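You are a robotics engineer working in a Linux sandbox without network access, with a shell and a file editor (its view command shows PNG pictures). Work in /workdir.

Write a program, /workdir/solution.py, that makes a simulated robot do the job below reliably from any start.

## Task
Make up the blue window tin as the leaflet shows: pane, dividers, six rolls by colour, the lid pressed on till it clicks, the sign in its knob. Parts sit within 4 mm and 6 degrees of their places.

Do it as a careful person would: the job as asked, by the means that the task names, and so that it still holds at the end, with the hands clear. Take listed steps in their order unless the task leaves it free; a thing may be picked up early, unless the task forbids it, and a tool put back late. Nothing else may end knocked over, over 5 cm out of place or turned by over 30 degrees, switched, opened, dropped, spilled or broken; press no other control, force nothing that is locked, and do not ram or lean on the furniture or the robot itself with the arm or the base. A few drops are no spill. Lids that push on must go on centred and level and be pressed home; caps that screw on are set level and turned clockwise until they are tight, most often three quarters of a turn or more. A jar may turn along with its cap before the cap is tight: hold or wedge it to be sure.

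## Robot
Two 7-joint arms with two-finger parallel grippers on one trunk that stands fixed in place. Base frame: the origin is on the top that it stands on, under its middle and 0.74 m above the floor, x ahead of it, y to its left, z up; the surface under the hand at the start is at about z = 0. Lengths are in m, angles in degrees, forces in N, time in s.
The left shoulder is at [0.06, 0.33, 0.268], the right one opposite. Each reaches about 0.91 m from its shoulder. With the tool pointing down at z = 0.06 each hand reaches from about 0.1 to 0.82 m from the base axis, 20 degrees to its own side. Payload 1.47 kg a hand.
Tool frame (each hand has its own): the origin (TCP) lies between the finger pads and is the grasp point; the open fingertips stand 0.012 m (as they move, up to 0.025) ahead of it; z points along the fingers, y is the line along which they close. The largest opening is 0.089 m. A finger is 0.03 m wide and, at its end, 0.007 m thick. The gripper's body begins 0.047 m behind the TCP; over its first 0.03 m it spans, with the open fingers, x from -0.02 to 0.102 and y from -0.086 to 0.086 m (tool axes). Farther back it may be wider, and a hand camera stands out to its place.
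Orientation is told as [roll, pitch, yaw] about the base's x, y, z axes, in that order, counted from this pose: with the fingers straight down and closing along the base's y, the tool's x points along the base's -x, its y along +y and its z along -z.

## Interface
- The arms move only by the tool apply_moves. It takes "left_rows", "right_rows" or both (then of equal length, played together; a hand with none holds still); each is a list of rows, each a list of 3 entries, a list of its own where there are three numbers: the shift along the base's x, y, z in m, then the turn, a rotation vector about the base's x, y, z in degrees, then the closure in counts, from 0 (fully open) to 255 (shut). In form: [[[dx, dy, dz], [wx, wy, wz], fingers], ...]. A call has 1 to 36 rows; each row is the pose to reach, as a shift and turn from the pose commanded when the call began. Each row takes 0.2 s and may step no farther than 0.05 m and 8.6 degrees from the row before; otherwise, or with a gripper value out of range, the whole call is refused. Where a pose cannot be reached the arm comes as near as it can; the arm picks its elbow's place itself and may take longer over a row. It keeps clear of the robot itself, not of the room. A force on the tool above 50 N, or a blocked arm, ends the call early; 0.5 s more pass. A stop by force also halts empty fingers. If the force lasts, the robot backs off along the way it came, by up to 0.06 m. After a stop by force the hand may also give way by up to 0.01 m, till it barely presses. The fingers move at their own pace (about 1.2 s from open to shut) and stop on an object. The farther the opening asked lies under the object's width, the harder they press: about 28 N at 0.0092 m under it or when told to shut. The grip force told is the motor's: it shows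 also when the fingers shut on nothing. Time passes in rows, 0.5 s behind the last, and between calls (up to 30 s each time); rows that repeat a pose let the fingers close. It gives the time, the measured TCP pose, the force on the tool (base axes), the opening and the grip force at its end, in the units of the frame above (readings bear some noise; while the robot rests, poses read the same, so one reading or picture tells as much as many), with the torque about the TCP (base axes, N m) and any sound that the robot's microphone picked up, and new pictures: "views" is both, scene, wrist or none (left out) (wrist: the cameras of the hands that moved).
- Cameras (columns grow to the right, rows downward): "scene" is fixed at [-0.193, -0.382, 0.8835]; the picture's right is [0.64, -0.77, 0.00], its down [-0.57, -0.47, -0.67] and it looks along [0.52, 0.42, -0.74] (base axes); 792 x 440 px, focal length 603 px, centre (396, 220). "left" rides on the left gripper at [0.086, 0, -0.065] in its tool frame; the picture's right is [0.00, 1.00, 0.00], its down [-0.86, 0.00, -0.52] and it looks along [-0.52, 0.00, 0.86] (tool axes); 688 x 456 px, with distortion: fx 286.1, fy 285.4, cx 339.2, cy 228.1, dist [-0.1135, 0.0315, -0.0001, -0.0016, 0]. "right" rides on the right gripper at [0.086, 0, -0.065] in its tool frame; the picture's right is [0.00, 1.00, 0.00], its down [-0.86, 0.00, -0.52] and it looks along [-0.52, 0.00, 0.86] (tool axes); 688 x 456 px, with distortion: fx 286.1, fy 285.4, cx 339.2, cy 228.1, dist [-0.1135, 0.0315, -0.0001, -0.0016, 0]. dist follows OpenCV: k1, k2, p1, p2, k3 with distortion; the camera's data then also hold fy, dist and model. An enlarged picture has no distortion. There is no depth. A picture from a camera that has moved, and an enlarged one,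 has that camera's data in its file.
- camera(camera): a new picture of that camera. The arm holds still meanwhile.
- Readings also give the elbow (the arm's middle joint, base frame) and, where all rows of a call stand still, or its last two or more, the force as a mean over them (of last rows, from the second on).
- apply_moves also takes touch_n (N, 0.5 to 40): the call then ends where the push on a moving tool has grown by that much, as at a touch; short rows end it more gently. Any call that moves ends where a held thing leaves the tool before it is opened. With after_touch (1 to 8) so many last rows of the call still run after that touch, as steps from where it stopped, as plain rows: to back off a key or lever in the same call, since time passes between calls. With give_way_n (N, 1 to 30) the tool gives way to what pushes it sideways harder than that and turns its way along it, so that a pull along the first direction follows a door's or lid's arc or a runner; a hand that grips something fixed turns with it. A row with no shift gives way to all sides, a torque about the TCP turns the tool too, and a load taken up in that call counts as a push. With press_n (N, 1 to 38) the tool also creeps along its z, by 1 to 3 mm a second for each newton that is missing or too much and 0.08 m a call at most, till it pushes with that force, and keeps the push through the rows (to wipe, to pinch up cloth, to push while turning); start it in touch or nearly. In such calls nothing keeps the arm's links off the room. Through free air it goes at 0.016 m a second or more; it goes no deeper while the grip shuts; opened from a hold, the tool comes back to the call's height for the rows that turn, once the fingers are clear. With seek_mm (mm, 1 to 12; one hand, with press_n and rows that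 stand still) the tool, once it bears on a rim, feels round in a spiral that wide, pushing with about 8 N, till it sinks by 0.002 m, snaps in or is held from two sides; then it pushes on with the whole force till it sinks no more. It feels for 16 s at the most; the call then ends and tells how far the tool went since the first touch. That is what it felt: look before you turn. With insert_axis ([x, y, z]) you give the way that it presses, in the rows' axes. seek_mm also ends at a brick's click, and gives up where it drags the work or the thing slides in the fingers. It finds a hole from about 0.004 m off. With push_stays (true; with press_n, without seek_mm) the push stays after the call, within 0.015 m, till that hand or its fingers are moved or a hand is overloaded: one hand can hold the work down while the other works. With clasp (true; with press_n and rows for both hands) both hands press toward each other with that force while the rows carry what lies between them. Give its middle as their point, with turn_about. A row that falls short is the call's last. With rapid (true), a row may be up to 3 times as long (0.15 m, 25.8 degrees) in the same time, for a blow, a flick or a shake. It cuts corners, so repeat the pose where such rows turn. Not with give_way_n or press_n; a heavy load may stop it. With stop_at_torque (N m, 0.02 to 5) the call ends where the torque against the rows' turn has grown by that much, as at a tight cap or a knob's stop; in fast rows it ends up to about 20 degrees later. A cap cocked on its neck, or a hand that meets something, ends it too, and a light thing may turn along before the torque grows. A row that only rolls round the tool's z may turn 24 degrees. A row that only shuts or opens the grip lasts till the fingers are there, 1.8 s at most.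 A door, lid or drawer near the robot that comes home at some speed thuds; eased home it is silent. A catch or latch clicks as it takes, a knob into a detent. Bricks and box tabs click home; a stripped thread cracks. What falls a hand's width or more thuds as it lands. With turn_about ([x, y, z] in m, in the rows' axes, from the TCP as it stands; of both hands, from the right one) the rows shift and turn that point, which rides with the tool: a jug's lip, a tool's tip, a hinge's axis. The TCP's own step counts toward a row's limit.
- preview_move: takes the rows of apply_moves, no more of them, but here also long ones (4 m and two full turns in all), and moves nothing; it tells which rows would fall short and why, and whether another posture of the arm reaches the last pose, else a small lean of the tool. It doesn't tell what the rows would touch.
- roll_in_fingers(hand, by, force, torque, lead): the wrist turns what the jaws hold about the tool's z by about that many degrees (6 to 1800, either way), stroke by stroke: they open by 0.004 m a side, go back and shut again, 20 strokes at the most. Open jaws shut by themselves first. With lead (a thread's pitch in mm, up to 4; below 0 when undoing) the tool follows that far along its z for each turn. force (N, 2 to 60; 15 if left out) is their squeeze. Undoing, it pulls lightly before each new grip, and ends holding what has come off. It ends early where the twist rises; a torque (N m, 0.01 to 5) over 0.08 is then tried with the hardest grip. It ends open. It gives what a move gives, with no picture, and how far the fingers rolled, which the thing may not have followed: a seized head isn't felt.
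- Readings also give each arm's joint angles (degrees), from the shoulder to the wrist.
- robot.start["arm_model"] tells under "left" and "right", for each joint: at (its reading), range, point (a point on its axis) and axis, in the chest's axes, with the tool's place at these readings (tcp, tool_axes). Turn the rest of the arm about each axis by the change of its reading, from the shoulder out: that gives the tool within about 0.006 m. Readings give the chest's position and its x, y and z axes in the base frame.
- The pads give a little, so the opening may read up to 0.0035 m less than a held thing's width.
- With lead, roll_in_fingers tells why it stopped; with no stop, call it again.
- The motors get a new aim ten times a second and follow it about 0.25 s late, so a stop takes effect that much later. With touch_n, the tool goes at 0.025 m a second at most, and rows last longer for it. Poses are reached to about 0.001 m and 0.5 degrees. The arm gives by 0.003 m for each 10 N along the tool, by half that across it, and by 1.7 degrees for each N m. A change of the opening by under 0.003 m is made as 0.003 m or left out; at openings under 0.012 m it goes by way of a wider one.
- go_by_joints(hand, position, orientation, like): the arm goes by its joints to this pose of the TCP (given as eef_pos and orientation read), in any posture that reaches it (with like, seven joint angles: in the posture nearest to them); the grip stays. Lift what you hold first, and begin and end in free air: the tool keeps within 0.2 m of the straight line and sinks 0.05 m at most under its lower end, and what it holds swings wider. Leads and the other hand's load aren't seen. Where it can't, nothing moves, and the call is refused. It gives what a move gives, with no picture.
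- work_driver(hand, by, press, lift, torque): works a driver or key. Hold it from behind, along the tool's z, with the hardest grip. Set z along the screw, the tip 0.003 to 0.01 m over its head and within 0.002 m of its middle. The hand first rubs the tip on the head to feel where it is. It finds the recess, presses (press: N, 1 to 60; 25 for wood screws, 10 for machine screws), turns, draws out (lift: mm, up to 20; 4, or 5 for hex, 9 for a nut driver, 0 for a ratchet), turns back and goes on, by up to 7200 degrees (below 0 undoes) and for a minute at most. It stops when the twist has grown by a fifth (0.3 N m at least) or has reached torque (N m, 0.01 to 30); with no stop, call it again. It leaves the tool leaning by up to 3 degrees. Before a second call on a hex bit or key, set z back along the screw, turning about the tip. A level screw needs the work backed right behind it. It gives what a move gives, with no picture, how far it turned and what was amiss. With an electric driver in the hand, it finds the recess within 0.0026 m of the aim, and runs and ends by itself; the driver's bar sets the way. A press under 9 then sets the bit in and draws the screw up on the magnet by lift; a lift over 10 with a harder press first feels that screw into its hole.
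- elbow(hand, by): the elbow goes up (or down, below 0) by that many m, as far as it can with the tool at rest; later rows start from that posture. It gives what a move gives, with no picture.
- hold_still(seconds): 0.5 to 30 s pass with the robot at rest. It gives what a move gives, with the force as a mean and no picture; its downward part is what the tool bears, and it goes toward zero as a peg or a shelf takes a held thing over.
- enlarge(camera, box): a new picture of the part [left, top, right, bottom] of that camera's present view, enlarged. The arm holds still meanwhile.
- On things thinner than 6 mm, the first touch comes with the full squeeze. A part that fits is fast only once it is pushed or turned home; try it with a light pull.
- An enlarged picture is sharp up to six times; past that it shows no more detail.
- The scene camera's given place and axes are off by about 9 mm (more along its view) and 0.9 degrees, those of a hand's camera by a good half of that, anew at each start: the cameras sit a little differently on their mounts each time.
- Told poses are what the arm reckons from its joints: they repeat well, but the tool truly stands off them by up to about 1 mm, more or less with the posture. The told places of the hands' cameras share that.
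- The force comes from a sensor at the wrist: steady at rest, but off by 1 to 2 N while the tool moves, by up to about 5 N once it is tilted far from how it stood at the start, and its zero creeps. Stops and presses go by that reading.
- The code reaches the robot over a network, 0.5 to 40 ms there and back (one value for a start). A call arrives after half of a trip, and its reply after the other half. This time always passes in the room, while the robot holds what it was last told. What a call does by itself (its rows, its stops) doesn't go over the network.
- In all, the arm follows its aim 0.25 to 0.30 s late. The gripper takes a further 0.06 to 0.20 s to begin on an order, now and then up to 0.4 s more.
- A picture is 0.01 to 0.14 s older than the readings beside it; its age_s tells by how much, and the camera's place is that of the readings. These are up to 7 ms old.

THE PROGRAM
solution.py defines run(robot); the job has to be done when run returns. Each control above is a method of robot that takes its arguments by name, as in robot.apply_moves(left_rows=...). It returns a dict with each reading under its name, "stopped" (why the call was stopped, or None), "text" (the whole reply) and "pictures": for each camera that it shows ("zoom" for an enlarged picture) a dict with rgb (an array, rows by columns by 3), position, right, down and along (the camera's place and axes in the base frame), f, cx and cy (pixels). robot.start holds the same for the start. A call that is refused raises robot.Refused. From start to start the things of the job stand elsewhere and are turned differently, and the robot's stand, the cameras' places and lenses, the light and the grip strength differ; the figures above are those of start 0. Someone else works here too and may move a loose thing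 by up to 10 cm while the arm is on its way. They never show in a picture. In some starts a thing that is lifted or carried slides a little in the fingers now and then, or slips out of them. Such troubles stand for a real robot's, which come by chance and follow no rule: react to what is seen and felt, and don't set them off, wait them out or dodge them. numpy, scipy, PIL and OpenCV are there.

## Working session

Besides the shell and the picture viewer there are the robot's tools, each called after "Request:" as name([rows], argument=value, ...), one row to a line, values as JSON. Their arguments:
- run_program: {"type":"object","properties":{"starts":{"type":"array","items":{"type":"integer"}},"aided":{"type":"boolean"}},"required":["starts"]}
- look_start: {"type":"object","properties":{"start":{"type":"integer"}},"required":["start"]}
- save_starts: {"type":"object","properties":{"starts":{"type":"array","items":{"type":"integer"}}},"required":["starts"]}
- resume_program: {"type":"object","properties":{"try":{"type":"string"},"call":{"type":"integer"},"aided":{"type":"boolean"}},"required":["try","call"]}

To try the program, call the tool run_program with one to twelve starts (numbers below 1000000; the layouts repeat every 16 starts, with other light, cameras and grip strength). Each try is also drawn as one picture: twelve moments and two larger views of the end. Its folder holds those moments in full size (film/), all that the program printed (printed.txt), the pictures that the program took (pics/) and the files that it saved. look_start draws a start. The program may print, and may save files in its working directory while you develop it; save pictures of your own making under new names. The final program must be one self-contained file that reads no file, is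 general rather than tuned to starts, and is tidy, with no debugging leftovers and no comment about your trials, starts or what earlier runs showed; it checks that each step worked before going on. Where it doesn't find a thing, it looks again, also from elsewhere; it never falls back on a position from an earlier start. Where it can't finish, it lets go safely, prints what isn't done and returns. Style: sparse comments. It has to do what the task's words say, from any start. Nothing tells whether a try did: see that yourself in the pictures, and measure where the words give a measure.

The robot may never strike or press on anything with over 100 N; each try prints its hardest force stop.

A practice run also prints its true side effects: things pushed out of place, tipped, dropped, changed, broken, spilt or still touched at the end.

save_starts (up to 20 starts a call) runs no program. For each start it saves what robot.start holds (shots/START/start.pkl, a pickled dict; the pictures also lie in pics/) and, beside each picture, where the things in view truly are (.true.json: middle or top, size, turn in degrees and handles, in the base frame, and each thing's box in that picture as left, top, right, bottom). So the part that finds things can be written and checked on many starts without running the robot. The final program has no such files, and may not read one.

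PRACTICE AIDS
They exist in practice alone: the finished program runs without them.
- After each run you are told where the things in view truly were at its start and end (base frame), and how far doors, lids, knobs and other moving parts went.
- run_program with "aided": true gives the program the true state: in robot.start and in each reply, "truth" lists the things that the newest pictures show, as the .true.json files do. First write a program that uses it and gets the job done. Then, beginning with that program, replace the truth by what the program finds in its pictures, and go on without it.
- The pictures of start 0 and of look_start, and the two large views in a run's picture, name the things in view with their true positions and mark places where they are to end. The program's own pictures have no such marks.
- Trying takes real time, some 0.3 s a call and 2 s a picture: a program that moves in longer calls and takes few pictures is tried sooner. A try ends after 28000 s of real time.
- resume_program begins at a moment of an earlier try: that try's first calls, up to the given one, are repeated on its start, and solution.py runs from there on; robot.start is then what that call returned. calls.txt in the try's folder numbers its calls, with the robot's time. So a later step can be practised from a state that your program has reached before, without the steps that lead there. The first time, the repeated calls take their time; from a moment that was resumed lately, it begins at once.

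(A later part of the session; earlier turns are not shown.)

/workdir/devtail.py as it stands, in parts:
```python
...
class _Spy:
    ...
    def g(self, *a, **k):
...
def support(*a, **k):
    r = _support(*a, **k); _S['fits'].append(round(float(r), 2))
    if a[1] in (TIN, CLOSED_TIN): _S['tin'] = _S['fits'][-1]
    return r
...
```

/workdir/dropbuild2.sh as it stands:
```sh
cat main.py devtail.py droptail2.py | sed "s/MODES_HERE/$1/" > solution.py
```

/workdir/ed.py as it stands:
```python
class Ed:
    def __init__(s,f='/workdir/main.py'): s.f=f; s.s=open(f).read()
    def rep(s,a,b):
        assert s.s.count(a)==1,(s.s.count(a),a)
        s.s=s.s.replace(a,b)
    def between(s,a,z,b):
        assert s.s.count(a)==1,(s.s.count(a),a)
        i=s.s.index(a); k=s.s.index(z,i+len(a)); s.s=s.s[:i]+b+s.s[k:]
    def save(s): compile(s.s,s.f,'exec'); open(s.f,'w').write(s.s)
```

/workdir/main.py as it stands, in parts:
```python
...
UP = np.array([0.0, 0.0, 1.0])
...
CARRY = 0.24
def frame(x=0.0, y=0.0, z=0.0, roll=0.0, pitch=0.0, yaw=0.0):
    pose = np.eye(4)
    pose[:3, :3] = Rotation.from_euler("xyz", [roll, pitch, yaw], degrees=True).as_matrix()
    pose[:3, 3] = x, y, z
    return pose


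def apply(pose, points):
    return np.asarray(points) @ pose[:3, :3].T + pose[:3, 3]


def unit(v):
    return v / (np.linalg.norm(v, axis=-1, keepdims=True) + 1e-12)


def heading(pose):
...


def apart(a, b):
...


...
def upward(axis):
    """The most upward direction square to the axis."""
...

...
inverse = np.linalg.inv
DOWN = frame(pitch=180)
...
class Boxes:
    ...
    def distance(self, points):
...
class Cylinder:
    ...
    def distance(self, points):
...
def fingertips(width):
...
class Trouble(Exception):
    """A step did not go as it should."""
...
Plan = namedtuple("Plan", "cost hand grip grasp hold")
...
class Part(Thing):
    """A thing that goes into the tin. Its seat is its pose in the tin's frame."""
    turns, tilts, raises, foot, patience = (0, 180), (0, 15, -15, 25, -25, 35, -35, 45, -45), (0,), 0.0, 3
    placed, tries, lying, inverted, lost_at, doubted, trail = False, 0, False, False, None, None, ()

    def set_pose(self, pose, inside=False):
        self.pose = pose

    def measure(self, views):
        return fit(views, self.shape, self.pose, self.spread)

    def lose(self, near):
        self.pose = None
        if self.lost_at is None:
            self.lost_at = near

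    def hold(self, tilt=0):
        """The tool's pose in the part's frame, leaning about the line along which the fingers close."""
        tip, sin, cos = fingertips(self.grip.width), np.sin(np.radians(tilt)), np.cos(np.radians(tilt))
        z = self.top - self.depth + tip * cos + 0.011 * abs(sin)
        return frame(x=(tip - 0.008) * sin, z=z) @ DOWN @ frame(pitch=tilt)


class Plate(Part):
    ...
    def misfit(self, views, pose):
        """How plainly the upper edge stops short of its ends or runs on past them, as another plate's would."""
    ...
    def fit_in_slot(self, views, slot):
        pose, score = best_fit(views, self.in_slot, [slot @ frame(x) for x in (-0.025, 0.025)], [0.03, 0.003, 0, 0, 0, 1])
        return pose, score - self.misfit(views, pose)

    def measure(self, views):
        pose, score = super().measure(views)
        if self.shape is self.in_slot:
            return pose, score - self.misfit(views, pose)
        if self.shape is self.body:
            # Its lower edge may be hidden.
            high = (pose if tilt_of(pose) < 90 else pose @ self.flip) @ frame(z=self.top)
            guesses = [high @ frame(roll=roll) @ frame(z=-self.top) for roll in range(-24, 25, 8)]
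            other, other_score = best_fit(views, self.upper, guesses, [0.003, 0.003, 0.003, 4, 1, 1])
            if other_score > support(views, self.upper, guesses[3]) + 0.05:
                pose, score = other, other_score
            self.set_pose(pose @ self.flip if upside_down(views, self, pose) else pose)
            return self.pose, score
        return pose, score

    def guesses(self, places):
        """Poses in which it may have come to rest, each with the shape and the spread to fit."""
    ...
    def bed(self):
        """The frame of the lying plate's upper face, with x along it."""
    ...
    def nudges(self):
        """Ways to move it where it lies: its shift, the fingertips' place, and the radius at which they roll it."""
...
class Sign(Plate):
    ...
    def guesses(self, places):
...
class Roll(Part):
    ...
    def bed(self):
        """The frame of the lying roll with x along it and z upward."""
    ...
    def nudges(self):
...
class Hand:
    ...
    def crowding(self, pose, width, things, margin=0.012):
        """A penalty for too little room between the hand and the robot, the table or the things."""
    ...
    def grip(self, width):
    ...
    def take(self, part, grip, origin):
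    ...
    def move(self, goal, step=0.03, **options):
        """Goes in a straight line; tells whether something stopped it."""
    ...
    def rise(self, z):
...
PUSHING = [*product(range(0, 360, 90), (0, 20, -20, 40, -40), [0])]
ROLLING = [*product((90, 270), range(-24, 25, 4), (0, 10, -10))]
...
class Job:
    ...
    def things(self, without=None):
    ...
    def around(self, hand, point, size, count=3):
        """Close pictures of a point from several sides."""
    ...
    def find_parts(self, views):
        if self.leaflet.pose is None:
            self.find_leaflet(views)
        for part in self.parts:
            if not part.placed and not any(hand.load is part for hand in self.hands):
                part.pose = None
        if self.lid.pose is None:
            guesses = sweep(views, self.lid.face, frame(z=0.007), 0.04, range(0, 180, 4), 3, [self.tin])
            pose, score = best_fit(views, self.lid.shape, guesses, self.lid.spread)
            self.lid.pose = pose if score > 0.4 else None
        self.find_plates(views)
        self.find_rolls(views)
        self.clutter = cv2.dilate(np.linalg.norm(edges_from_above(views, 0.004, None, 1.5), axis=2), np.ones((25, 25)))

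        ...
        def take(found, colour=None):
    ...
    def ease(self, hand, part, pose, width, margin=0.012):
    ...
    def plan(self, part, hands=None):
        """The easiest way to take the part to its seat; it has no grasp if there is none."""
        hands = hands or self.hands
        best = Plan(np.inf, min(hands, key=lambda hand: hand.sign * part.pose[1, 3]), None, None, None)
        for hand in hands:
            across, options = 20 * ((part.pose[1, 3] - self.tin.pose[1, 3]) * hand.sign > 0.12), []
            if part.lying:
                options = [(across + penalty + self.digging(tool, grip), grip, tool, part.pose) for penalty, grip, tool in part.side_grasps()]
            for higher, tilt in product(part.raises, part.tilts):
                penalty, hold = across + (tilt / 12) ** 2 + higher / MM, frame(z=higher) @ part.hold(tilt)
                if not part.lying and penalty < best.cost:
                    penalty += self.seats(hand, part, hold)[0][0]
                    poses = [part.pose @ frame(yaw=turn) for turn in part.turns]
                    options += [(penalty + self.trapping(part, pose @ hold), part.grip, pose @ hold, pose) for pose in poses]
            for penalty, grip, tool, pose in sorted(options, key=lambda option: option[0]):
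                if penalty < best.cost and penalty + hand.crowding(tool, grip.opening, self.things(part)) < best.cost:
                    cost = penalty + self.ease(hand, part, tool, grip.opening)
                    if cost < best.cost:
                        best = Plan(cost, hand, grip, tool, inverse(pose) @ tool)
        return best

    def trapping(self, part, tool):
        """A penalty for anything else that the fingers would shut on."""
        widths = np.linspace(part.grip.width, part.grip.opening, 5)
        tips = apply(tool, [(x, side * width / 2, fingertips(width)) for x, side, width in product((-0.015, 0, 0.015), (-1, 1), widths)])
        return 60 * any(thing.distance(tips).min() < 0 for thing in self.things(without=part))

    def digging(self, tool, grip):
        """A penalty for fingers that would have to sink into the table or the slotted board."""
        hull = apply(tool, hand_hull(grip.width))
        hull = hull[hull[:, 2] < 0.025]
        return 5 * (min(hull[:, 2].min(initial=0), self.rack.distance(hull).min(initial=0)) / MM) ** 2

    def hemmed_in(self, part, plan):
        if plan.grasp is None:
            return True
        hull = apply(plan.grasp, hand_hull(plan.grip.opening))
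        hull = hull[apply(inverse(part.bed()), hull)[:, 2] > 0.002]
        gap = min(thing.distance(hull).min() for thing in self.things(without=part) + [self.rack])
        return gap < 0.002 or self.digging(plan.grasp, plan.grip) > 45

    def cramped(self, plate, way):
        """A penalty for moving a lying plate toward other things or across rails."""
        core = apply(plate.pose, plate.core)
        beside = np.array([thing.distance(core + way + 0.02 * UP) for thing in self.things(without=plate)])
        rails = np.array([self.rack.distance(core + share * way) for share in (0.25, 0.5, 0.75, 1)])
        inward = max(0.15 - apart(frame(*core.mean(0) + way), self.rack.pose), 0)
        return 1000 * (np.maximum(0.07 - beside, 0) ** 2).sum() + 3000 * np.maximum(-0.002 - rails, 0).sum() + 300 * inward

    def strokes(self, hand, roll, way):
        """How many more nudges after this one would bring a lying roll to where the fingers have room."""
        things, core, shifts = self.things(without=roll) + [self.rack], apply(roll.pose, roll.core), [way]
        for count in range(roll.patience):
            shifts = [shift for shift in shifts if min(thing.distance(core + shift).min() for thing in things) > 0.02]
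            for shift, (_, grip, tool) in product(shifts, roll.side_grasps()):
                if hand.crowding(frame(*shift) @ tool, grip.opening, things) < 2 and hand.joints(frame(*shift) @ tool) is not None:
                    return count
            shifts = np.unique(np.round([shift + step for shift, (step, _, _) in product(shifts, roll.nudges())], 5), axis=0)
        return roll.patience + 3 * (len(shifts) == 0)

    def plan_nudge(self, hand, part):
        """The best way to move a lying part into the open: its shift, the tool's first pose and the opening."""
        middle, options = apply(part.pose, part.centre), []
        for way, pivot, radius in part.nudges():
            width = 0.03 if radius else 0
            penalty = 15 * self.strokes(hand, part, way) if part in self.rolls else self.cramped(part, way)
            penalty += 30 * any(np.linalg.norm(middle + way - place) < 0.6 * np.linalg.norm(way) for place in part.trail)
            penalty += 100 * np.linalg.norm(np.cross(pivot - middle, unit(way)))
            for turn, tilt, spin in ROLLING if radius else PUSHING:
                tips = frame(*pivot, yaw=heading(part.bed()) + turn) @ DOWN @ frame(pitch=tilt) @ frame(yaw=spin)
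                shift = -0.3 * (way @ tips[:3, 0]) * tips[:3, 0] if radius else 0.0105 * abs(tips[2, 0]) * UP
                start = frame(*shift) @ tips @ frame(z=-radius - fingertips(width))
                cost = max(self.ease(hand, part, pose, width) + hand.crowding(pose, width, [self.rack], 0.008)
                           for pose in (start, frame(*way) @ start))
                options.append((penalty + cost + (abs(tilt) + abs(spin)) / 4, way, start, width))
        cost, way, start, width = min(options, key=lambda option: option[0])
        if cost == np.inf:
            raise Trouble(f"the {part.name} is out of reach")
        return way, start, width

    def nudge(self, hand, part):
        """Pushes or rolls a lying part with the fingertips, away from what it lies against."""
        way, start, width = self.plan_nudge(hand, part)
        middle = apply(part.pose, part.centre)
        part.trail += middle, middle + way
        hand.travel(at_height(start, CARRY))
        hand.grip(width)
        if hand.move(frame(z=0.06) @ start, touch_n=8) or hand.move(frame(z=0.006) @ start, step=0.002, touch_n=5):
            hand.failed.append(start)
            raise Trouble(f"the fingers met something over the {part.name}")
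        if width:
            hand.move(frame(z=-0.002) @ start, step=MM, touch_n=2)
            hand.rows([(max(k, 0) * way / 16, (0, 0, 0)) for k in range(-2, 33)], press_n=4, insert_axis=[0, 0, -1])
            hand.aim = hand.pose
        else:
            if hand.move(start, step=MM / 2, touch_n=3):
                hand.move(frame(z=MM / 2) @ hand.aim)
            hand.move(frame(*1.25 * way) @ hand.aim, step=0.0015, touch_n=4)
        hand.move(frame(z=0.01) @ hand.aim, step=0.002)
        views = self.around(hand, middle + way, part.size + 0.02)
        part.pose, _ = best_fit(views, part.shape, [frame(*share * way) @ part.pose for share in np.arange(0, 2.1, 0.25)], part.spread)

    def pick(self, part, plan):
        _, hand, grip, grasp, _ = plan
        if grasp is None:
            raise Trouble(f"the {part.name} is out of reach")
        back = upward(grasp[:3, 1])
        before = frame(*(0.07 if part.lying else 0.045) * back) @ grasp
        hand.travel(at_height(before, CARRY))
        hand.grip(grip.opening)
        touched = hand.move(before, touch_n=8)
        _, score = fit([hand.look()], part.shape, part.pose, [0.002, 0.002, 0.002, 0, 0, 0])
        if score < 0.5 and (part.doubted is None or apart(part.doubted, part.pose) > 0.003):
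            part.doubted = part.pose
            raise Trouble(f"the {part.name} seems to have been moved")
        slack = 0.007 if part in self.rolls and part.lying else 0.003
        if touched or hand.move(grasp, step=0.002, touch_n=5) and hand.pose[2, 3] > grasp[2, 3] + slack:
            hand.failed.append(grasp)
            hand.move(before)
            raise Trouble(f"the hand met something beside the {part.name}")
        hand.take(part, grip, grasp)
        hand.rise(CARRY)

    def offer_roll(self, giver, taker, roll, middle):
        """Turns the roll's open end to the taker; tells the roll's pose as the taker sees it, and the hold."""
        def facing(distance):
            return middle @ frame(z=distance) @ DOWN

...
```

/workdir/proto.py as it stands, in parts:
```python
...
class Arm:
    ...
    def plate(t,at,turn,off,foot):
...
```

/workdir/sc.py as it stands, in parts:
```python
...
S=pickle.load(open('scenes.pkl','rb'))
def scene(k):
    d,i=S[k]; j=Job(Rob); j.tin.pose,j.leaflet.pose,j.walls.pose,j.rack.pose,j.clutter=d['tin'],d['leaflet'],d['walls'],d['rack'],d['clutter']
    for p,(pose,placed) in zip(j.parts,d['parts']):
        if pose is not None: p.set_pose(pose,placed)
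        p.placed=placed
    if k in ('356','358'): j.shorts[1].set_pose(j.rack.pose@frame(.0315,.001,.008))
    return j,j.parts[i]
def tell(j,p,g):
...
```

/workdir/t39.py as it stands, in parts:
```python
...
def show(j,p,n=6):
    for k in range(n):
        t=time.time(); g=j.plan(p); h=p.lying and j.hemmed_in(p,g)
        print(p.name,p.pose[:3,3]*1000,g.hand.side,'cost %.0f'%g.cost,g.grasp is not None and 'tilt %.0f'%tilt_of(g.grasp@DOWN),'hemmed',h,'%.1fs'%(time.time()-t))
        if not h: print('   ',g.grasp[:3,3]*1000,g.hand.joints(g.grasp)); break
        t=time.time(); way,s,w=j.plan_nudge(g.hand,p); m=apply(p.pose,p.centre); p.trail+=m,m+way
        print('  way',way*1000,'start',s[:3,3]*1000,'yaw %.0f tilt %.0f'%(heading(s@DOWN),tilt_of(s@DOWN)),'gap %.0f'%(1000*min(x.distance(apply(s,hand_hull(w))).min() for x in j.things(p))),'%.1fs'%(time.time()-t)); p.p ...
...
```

```bash
cd /workdir
python3 - <<'E'
from ed import Ed
e=Ed()
e.rep('''    placed, tries, lying, inverted, lost_at, doubted, trail = False, 0, False, False, None, None, ()
''','''    placed = lying = inverted = False
    last = lost_at = doubted = None
    tries, fumbles, trail = 0, 0, ()
''')
e.rep('''[0.03, 0.003, 0, 0, 0, 1])
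        return pose, score - self.misfit(views, pose)
''','''[0.03, 0.003, 0, 0, 0, 1])
        score -= self.misfit(views, pose)
        # If it was just seen here, a fallen plate may be hiding it.
        hidden = score < 0.46 and self.last is not None and abs((inverse(slot) @ self.last)[1, 3]) < 0.012
        return (self.last, 0.46) if hidden and self.shape is self.in_slot else (pose, score)
''')
e.rep('''if other_score > support(views, self.upper, guesses[3]) + 0.05:''','''if other_score > max(score, support(views, self.upper, guesses[3]) + 0.05):''')
e.rep('''for hand in self.hands):
                part.pose = None
''','''for hand in self.hands):
                part.last, part.pose = part.pose, None
''')
e.rep('''options += [(penalty + self.trapping(part, pose @ hold), part.grip, pose @ hold, pose) for pose in poses]''','''options += [(penalty, part.grip, pose @ hold, pose) for pose in poses]''')
e.rep('''cost = penalty + self.ease(hand, part, tool, grip.opening)''','''cost = penalty + self.trapping(part, tool, grip) + self.ease(hand, part, tool, grip.opening)''')
e.between('''    def trapping(self, part, tool):''','''    def digging''','''    def gap(self, part, tool, widths, way):
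        """The least room between anything but the part and the fingertips, at these openings and along that way."""
        tips = [(x, side * width / 2, fingertips(widths[0])) for x, side, width in product((-0.015, 0, 0.015), (-1, 1), widths)]
        swept = apply(tool, tips) + np.linspace(0, 1, int(np.linalg.norm(way) / 0.003) + 1)[:, None, None] * way
        return min(thing.distance(swept.reshape(-1, 3)).min() for thing in self.things(without=part))

    def trapping(self, part, tool, grip):
        """A penalty for anything else that the fingers would shut on or, beside a lying plate, come down on."""
        if part.lying and isinstance(part, Plate):
            return 60 * (self.gap(part, tool, np.linspace(grip.width, grip.opening + 0.014, 5), 0.04 * upward(tool[:3, 1])) < 0.003)
        return 60 * (self.gap(part, tool, np.linspace(grip.width, grip.opening, 5), 0 * UP) < 0)

''')
e.rep('''        if plan.grasp is None:
            return True
''','''        if plan.grasp is None or part.fumbles > 1 or self.trapping(part, plan.grasp, plan.grip):
            return True
''')
e.between('''        core = apply(plate.pose, plate.core)
        beside =''','''    def strokes''','''        core, things = apply(plate.pose, plate.core), self.things(without=plate)
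        beside = np.array([thing.distance(core + way + 0.02 * UP) for thing in things])
        gaps = np.array([[thing.distance(core + share * way) for thing in things + [self.rack]] for share in np.linspace(0, 1.25, 18)])
        gaps[:, -1] += 0.004
        rammed = np.minimum(gaps[0], 0.002) - np.minimum(gaps.min(0), 0.002)
        inward = max(0.15 - apart(frame(*core.mean(0) + way), self.rack.pose), 0)
        return 1000 * (np.maximum(0.07 - beside, 0) ** 2).sum() + 5000 * rammed.sum() + 300 * inward

''')
e.between('''        middle, options = apply(part.pose, part.centre), []
        for way, pivot''','''    def nudge(''','''        middle, least, best = apply(part.pose, part.centre), np.inf, None
        for way, pivot, radius in part.nudges():
            width = 0.03 if radius else 0
            penalty = 15 * self.strokes(hand, part, way) if part in self.rolls else self.cramped(part, way)
            penalty += 30 * any(np.linalg.norm(middle + way - place) < 0.6 * np.linalg.norm(way) for place in part.trail)
            penalty += 100 * np.linalg.norm(np.cross(pivot - middle, unit(way)))
            for turn, tilt, spin in ROLLING if radius else PUSHING:
                tips = frame(*pivot, yaw=heading(part.bed()) + turn) @ DOWN @ frame(pitch=tilt) @ frame(yaw=spin)
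                shift = -0.3 * (way @ tips[:3, 0]) * tips[:3, 0] if radius else 0.0105 * abs(tips[2, 0]) * UP
                start = frame(*shift) @ tips @ frame(z=-radius - fingertips(width))
                cost = penalty + (abs(tilt) + abs(spin)) / 4
                if cost < least and (radius or self.gap(part, start, (0, 0.007, 0.014), 1.25 * way) > 0):
                    cost += max(self.ease(hand, part, pose, width) + hand.crowding(pose, width, [self.rack], 0.008)
                                for pose in (start, frame(*way) @ start))
                    if cost < least:
                        least, best = cost, (way, start, width)
        if best is None:
            raise Trouble(f"the {part.name} is out of reach")
        return best

''')
e.rep('''        part.trail += middle, middle + way
''','''        part.trail, part.fumbles = (*part.trail, middle, middle + way), 0
''')
e.rep('''        if touched or hand.move(grasp, step=0.002, touch_n=5) and hand.pose[2, 3] > grasp[2, 3] + slack:
            hand.failed.append(grasp)
            hand.move(before)
            raise Trouble(f"the hand met something beside the {part.name}")
        hand.take(part, grip, grasp)
        hand.rise(CARRY)
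''','''        try:
            if touched or hand.move(grasp, step=0.002, touch_n=5) and hand.pose[2, 3] > grasp[2, 3] + slack:
                hand.move(before)
                raise Trouble(f"the hand met something beside the {part.name}")
            hand.take(part, grip, grasp)
        except Trouble:
            hand.failed.append(grasp)
            part.fumbles += 1
            raise
        hand.rise(CARRY)
''')
e.save()
E
sed -i "s/if k in ('356','358'): j.shorts/if k=='358b': j.long.set_pose(frame(.3521,.3066,.0229,-70.7,.4,99.4))\n    if k in ('356','358','358b'): j.shorts/; s/^def scene/S['358b']=S['358']\ndef scene/" sc.py
cat >> sc.py <<'E'
    j,p=scene('360'); p.fumbles=2; g=j.plan(p); way,s,w=j.plan_nudge(g.hand,p); print(way*1000,s[:3,3]*1000); p.fumbles=0; p.pose=frame(*way)@p.pose; show(j,p,3); tell(j,p,j.plan(p))
E
python3 sc.py; python3 t39.py
```

```text
== 356 [  1.28 -51.59  22.9 ]
long divider [351.6 304.9  22.9] left cost 13 tilt 8 hemmed False 0.5s
    [329.38 212.11  47.23] [ 22.09  -6.95   0.   158.43   5.49  35.56 -70.58]
   w 65 plate [[-77.0, -31.7, 1.1], [-107.0, -31.7, 1.1]] rack [[-75.7, -55.5, 24.4], [-105.7, -55.4, 24.4]]
   w 65 plate [[-77.0, 32.3, -10.2], [-107.0, 32.3, -10.2]] rack [[-75.4, 8.9, 33.0], [-105.4, 9.0, 33.0]]
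   w 56 plate [[-77.0, -27.6, -1.5], [-107.0, -27.6, -1.5]] rack [[-75.7, -50.8, 23.2], [-105.7, -50.7, 23.2]]
   w 56 plate [[-77.0, 27.6, -11.2], [-107.0, 27.6, -11.2]] rack [[-75.4, 4.7, 30.6], [-105.4, 4.8, 30.6]]
== 358 [  1.67 -49.23  15.1 ]
long divider [352.1 306.6  15.1] left cost 39 tilt 13 hemmed True 0.4s
  way [-6.53 39.46  0.  ] start [346.42 177.47  53.96] yaw 99 tilt 0 gap 51 0.5s
long divider [344.26 353.96  15.1 ] left cost 6 tilt 24 hemmed False 2.4s
    [309.98 442.66  36.56] [-22.44   3.62   0.   147.89  -3.45  51.95  79.09]
   w 65 plate [[77.0, 32.5, -4.2], [107.0, 32.5, -4.2]] rack [[127.5, 7.6, 33.0], [157.5, 7.6, 31.6]]
   w 65 plate [[77.0, -32.5, -4.2], [107.0, -32.5, -4.2]] rack [[126.4, -52.1, 7.2], [156.4, -52.0, 5.8]]
   w 56 plate [[77.0, 28.0, -6.0], [107.0, 28.0, -6.0]] rack [[127.3, 4.2, 29.6], [157.3, 4.2, 28.1]]
   w 56 plate [[77.0, -28.0, -6.0], [107.0, -28.0, -6.0]] rack [[126.4, -47.2, 7.3], [156.3, -47.2, 5.9]]
== 360 [  5.41 -97.75  21.7 ]
pane [482.1 174.2  21.7] left cost 12 tilt 2 hemmed False 0.8s
    [523.52 222.83  36.85] [ 13.13  18.63   0.   128.97  -1.03  30.69 -75.09]
   w 89 plate [[63.0, -44.1, -14.9], [33.0, -44.1, -14.9]] rack [[68.4, -184.8, 26.3], [38.4, -184.8, 26.2]]
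   w 89 plate [[63.0, 43.5, 0.5], [33.0, 43.5, 0.5]] rack [[68.4, -95.8, 23.5], [38.4, -95.8, 23.4]]
   w 84 plate [[63.0, -41.4, -16.1], [33.0, -41.4, -16.1]] rack [[68.4, -182.3, 24.6], [38.4, -182.3, 24.5]]
   w 84 plate [[63.0, 41.4, -1.5], [33.0, 41.4, -1.5]] rack [[68.4, -98.4, 21.9], [38.4, -98.4, 21.9]]
== 350 [   0.6  -101.75   21.  ]
pane [453.3 445.5  21. ] left cost 6 tilt 52 hemmed False 0.3s
    [377.22 454.56  83.83] [-42.97  -9.4    0.   164.85  93.37  46.11 -46.34]
== 341 [ 6.17 -8.86 11.1 ]
short divider [359.  394.8  11.1] right cost 98 tilt 32 hemmed True 0.5s
  way [-2.3  39.93  0.  ] start [380.27 299.32  42.  ] yaw -87 tilt 20 gap 33 1.9s
short divider [356.24 442.72  11.1 ] left cost 44 tilt 45 hemmed True 1.2s
  way [-2.3  39.93  0.  ] start [377.02 355.77  39.91] yaw -87 tilt 0 gap 31 0.5s
short divider [353.47 490.64  11.1 ] left cost 4 tilt 13 hemmed False 5.2s
    [377.97 540.13  27.66] [-31.16   5.23   0.   154.58  32.76  10.78  30.4 ]
   w 65 plate [[33.0, 31.7, -9.4], [63.0, 31.7, -9.4]] rack [[135.2, -8.4, 2.4], [165.2, -8.4, 2.4]]
   w 65 plate [[33.0, -32.3, -20.7], [63.0, -32.3, -20.7]] rack [[135.2, -71.9, 16.4], [165.2, -71.9, 16.4]]
   w 56 plate [[33.0, 27.6, -12.0], [63.0, 27.6, -12.0]] rack [[135.2, -13.2, 1.6], [165.2, -13.2, 1.6]]
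   w 56 plate [[33.0, -27.6, -21.7], [63.0, -27.6, -21.7]] rack [[135.2, -67.9, 13.7], [165.2, -67.9, 13.7]]
== 358b [  1.67 -49.23  22.9 ]
long divider [352.1 306.6  22.9] left cost 9 tilt 0 hemmed True 0.6s
  way [  6.53 -39.46  -0.  ] start [304.46 427.49  54.05] yaw -171 tilt 0 gap 14 0.4s
long divider [359.94 259.24  22.9 ] left cost 5 tilt 19 hemmed False 0.5s
    [352.14 164.84  42.25] [ 23.78   6.97   0.   142.15  14.55  47.95 -68.28]
   w 65 plate [[-77.0, -32.5, -10.2], [-107.0, -32.5, -10.2]] rack [[-123.4, -50.8, 13.8], [-153.4, -50.9, 14.0]]
   w 65 plate [[-77.0, 32.5, -10.2], [-107.0, 32.5, -10.2]] rack [[-123.4, 10.5, 35.3], [-153.3, 10.5, 35.5]]
   w 56 plate [[-77.0, -28.0, -12.0], [-107.0, -28.0, -12.0]] rack [[-123.4, -46.0, 13.5], [-153.4, -46.0, 13.7]]
   w 56 plate [[-77.0, 28.0, -12.0], [-107.0, 28.0, -12.0]] rack [[-123.4, 6.9, 32.0], [-153.4, 6.8, 32.2]]
[-0.63 40.    0.  ] [525.37  69.86  52.69]
pane [481.47 214.2   21.7 ] left cost 9 tilt 32 hemmed False 1.8s
    [518.35 291.55  44.9 ] [ -4.27  15.84   0.   134.19  59.76  36.02  31.93]
   w 89 plate [[57.8, 44.5, 10.4], [83.8, 44.5, -4.6]] rack [[103.2, -92.9, 32.9], [129.2, -95.9, 18.3]]
   w 89 plate [[57.8, -44.5, 10.4], [83.8, -44.5, -4.6]] rack [[103.2, -180.0, 51.1], [129.2, -183.1, 36.5]]
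   w 84 plate [[57.0, 42.0, 9.0], [83.0, 42.0, -6.0]] rack [[102.4, -95.6, 32.1], [128.4, -98.7, 17.4]]
   w 84 plate [[57.0, -42.0, 9.0], [83.0, -42.0, -6.0]] rack [[102.4, -177.8, 49.3], [128.4, -180.9, 34.6]]
== 029_start352 8 missing [] 9s
green roll [ 688.92 -185.54   27.48] right cost inf False hemmed True 0.0s
  way [-15.89   1.88   0.  ] start [ 676.51 -184.07   75.  ] yaw -7 tilt 20 gap 13 1.0s
green roll [ 669.85 -183.28   27.48] right cost inf False hemmed True 0.0s
  way [-15.89   1.88   0.  ] start [ 664.31 -182.63   76.32] yaw -7 tilt 12 gap 27 0.8s
green roll [ 650.78 -181.02   27.48] right cost inf False hemmed True 0.1s
  way [-15.89   1.88   0.  ] start [ 648.69 -180.78   76.6 ] yaw -7 tilt 8 gap 36 0.6s
green roll [ 631.72 -178.76   27.48] right cost 6 tilt 24 hemmed False 0.0s
    [ 628.49 -178.38   34.79] [ 13.5   30.11   0.   118.12 -41.96  12.16 149.94]
== 029_start351 8 missing [] 9s
pink roll [ 443.62 -279.13   36.49] right cost 5 tilt 24 hemmed False 0.0s
    [ 440.4  -279.61   43.8 ] [  6.03   3.08   0.   165.11  -4.73 -12.21  92.38]
== 029_start350 8 missing ['pane'] 9s
pane [453.3 445.5  21. ] left cost 6 tilt 52 hemmed False 0.3s
    [377.22 454.56  83.83] [-42.97  -9.4    0.   164.85  93.37  46.11 -46.34]
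== 025_start341 8 missing ['short divider'] 8s
short divider [359.  394.8  11.1] right cost 98 tilt 32 hemmed True 0.5s
  way [-2.3  39.93  0.  ] start [380.27 299.32  42.  ] yaw -87 tilt 20 gap 33 1.8s
short divider [356.24 442.72  11.1 ] left cost 44 tilt 45 hemmed True 1.1s
  way [-2.3  39.93  0.  ] start [377.02 355.77  39.91] yaw -87 tilt 0 gap 31 0.5s
short divider [353.47 490.64  11.1 ] left cost 4 tilt 13 hemmed False 5.6s
    [377.97 540.13  27.66] [-31.16   5.23   0.   154.58  32.76  10.78  30.4 ]
== 025_start349 8 missing [] 10s
white roll [237.9  43.9  24.9] right cost 13 tilt 12 hemmed True 0.0s
  way [-39.65   5.29   0.  ] start [307.28  34.64  44.9 ] yaw -98 tilt 0 gap 6 0.7s
white roll [190.32  50.25  24.9 ] right cost 1 tilt 2 hemmed False 0.0s
    [190.54  50.22  32.9 ] [  70.67    9.61    0.    142.88    3.35   27.87 -104.71]
```

```bash
cd /workdir && grep -n "^_MODES" solution.py; python3 - <<'E'
from ed import Ed
e=Ed()
e.rep('''        hands = hands or self.hands
        best = Plan(np.inf, min(hands, key=lambda hand: hand.sign * part.pose[1, 3]), None, None, None)
        for hand in hands:
''','''        best = Plan(np.inf, None, None, None, None)
        for hand in hands:
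''')
e.rep("def plan(self, part, hands=None):","def plan(self, part, hands):")
e.rep('''        hand = self.plan(part).hand
''','''        plan = self.plan(part, self.hands)
        hand = self.nearest(part.pose) if self.hemmed_in(part, plan) else plan.hand
''')
e.rep('''    def things(self, without=None):''','''    def nearest(self, pose):
        return self.hands[int(pose[1, 3] > 0)]

    def things(self, without=None):''')
e.rep("self.around(self.hands[int(point[1] > 0)], point, 0.25, 4)","self.around(self.nearest(part.lost_at), point, 0.25, 4)")
e.rep('''        if plan.grasp is None or part.fumbles > 1 or self.trapping(part, plan.grasp, plan.grip):
            return True
''','''        if plan.grasp is None or not part.lying:
            return plan.grasp is None
''')
e.rep('''        return gap < 0.002 or self.digging(plan.grasp, plan.grip) > 45
''','''        return gap < 0.002 or self.digging(plan.grasp, plan.grip) + self.trapping(part, plan.grasp, plan.grip) > 45
''')
e.rep('''not part.lying or not self.hemmed_in(part, plan):''','''not part.lying or part.fumbles < 2 and not self.hemmed_in(part, plan):''')
e.save()
E
sed -i 's/j\.plan(p)/j.plan(p,j.hands)/g; s/j.plan_nudge(g.hand,p)/j.plan_nudge(j.nearest(p.pose),p)/; s/g\.hand\.side,/g.hand and g.hand.side,/' t39.py sc.py; python3 sc.py | grep -v "^   w"; grep -n "self.plan(" main.py
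```

```text
1529:_MODES = ['rolls','plates','plates']
== 356 [  1.28 -51.59  22.9 ]
long divider [351.6 304.9  22.9] left cost 13 tilt 8 hemmed False 0.5s
    [329.38 212.11  47.23] [ 22.09  -6.95   0.   158.43   5.49  35.56 -70.58]
== 358 [  1.67 -49.23  15.1 ]
long divider [352.1 306.6  15.1] left cost 39 tilt 13 hemmed True 0.4s
  way [-6.53 39.46  0.  ] start [346.42 177.47  53.96] yaw 99 tilt 0 gap 51 0.6s
long divider [344.26 353.96  15.1 ] left cost 6 tilt 24 hemmed False 2.3s
    [309.98 442.66  36.56] [-22.44   3.62   0.   147.89  -3.45  51.95  79.09]
== 360 [  5.41 -97.75  21.7 ]
pane [482.1 174.2  21.7] left cost 12 tilt 2 hemmed False 0.7s
    [523.52 222.83  36.85] [ 13.13  18.63   0.   128.97  -1.03  30.69 -75.09]
== 350 [   0.6  -101.75   21.  ]
pane [453.3 445.5  21. ] left cost 6 tilt 52 hemmed False 0.3s
    [377.22 454.56  83.83] [-42.97  -9.4    0.   164.85  93.37  46.11 -46.34]
== 341 [ 6.17 -8.86 11.1 ]
short divider [359.  394.8  11.1] right cost 98 tilt 32 hemmed True 0.5s
  way [-2.3  39.93  0.  ] start [379.78 307.85  39.91] yaw 93 tilt 0 gap 31 0.5s
short divider [356.24 442.72  11.1 ] left cost 44 tilt 45 hemmed True 1.1s
  way [-2.3  39.93  0.  ] start [377.02 355.77  39.91] yaw -87 tilt 0 gap 31 0.5s
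short divider [353.47 490.64  11.1 ] left cost 4 tilt 13 hemmed False 5.4s
    [377.97 540.13  27.66] [-31.16   5.23   0.   154.58  32.76  10.78  30.4 ]
== 358b [  1.67 -49.23  22.9 ]
long divider [352.1 306.6  22.9] left cost 9 tilt 0 hemmed True 0.4s
  way [  6.53 -39.46  -0.  ] start [304.46 427.49  54.05] yaw -171 tilt 0 gap 14 0.4s
long divider [359.94 259.24  22.9 ] left cost 5 tilt 19 hemmed False 0.5s
    [352.14 164.84  42.25] [ 23.78   6.97   0.   142.15  14.55  47.95 -68.28]
[-0.63 40.    0.  ] [525.37  69.86  52.69]
pane [481.47 214.2   21.7 ] left cost 9 tilt 32 hemmed False 1.8s
    [518.35 291.55  44.9 ] [ -4.27  15.84   0.   134.19  59.76  36.02  31.93]
1376:        plan = self.plan(part, self.hands)
1385:            plan = self.plan(part, [hand])
```

```bash
cd /workdir && cp main.py main_v9.py && sh dropbuild2.sh "['top','plates','plates']" && python3 -c "import solution"
```

```text
(no output)
```

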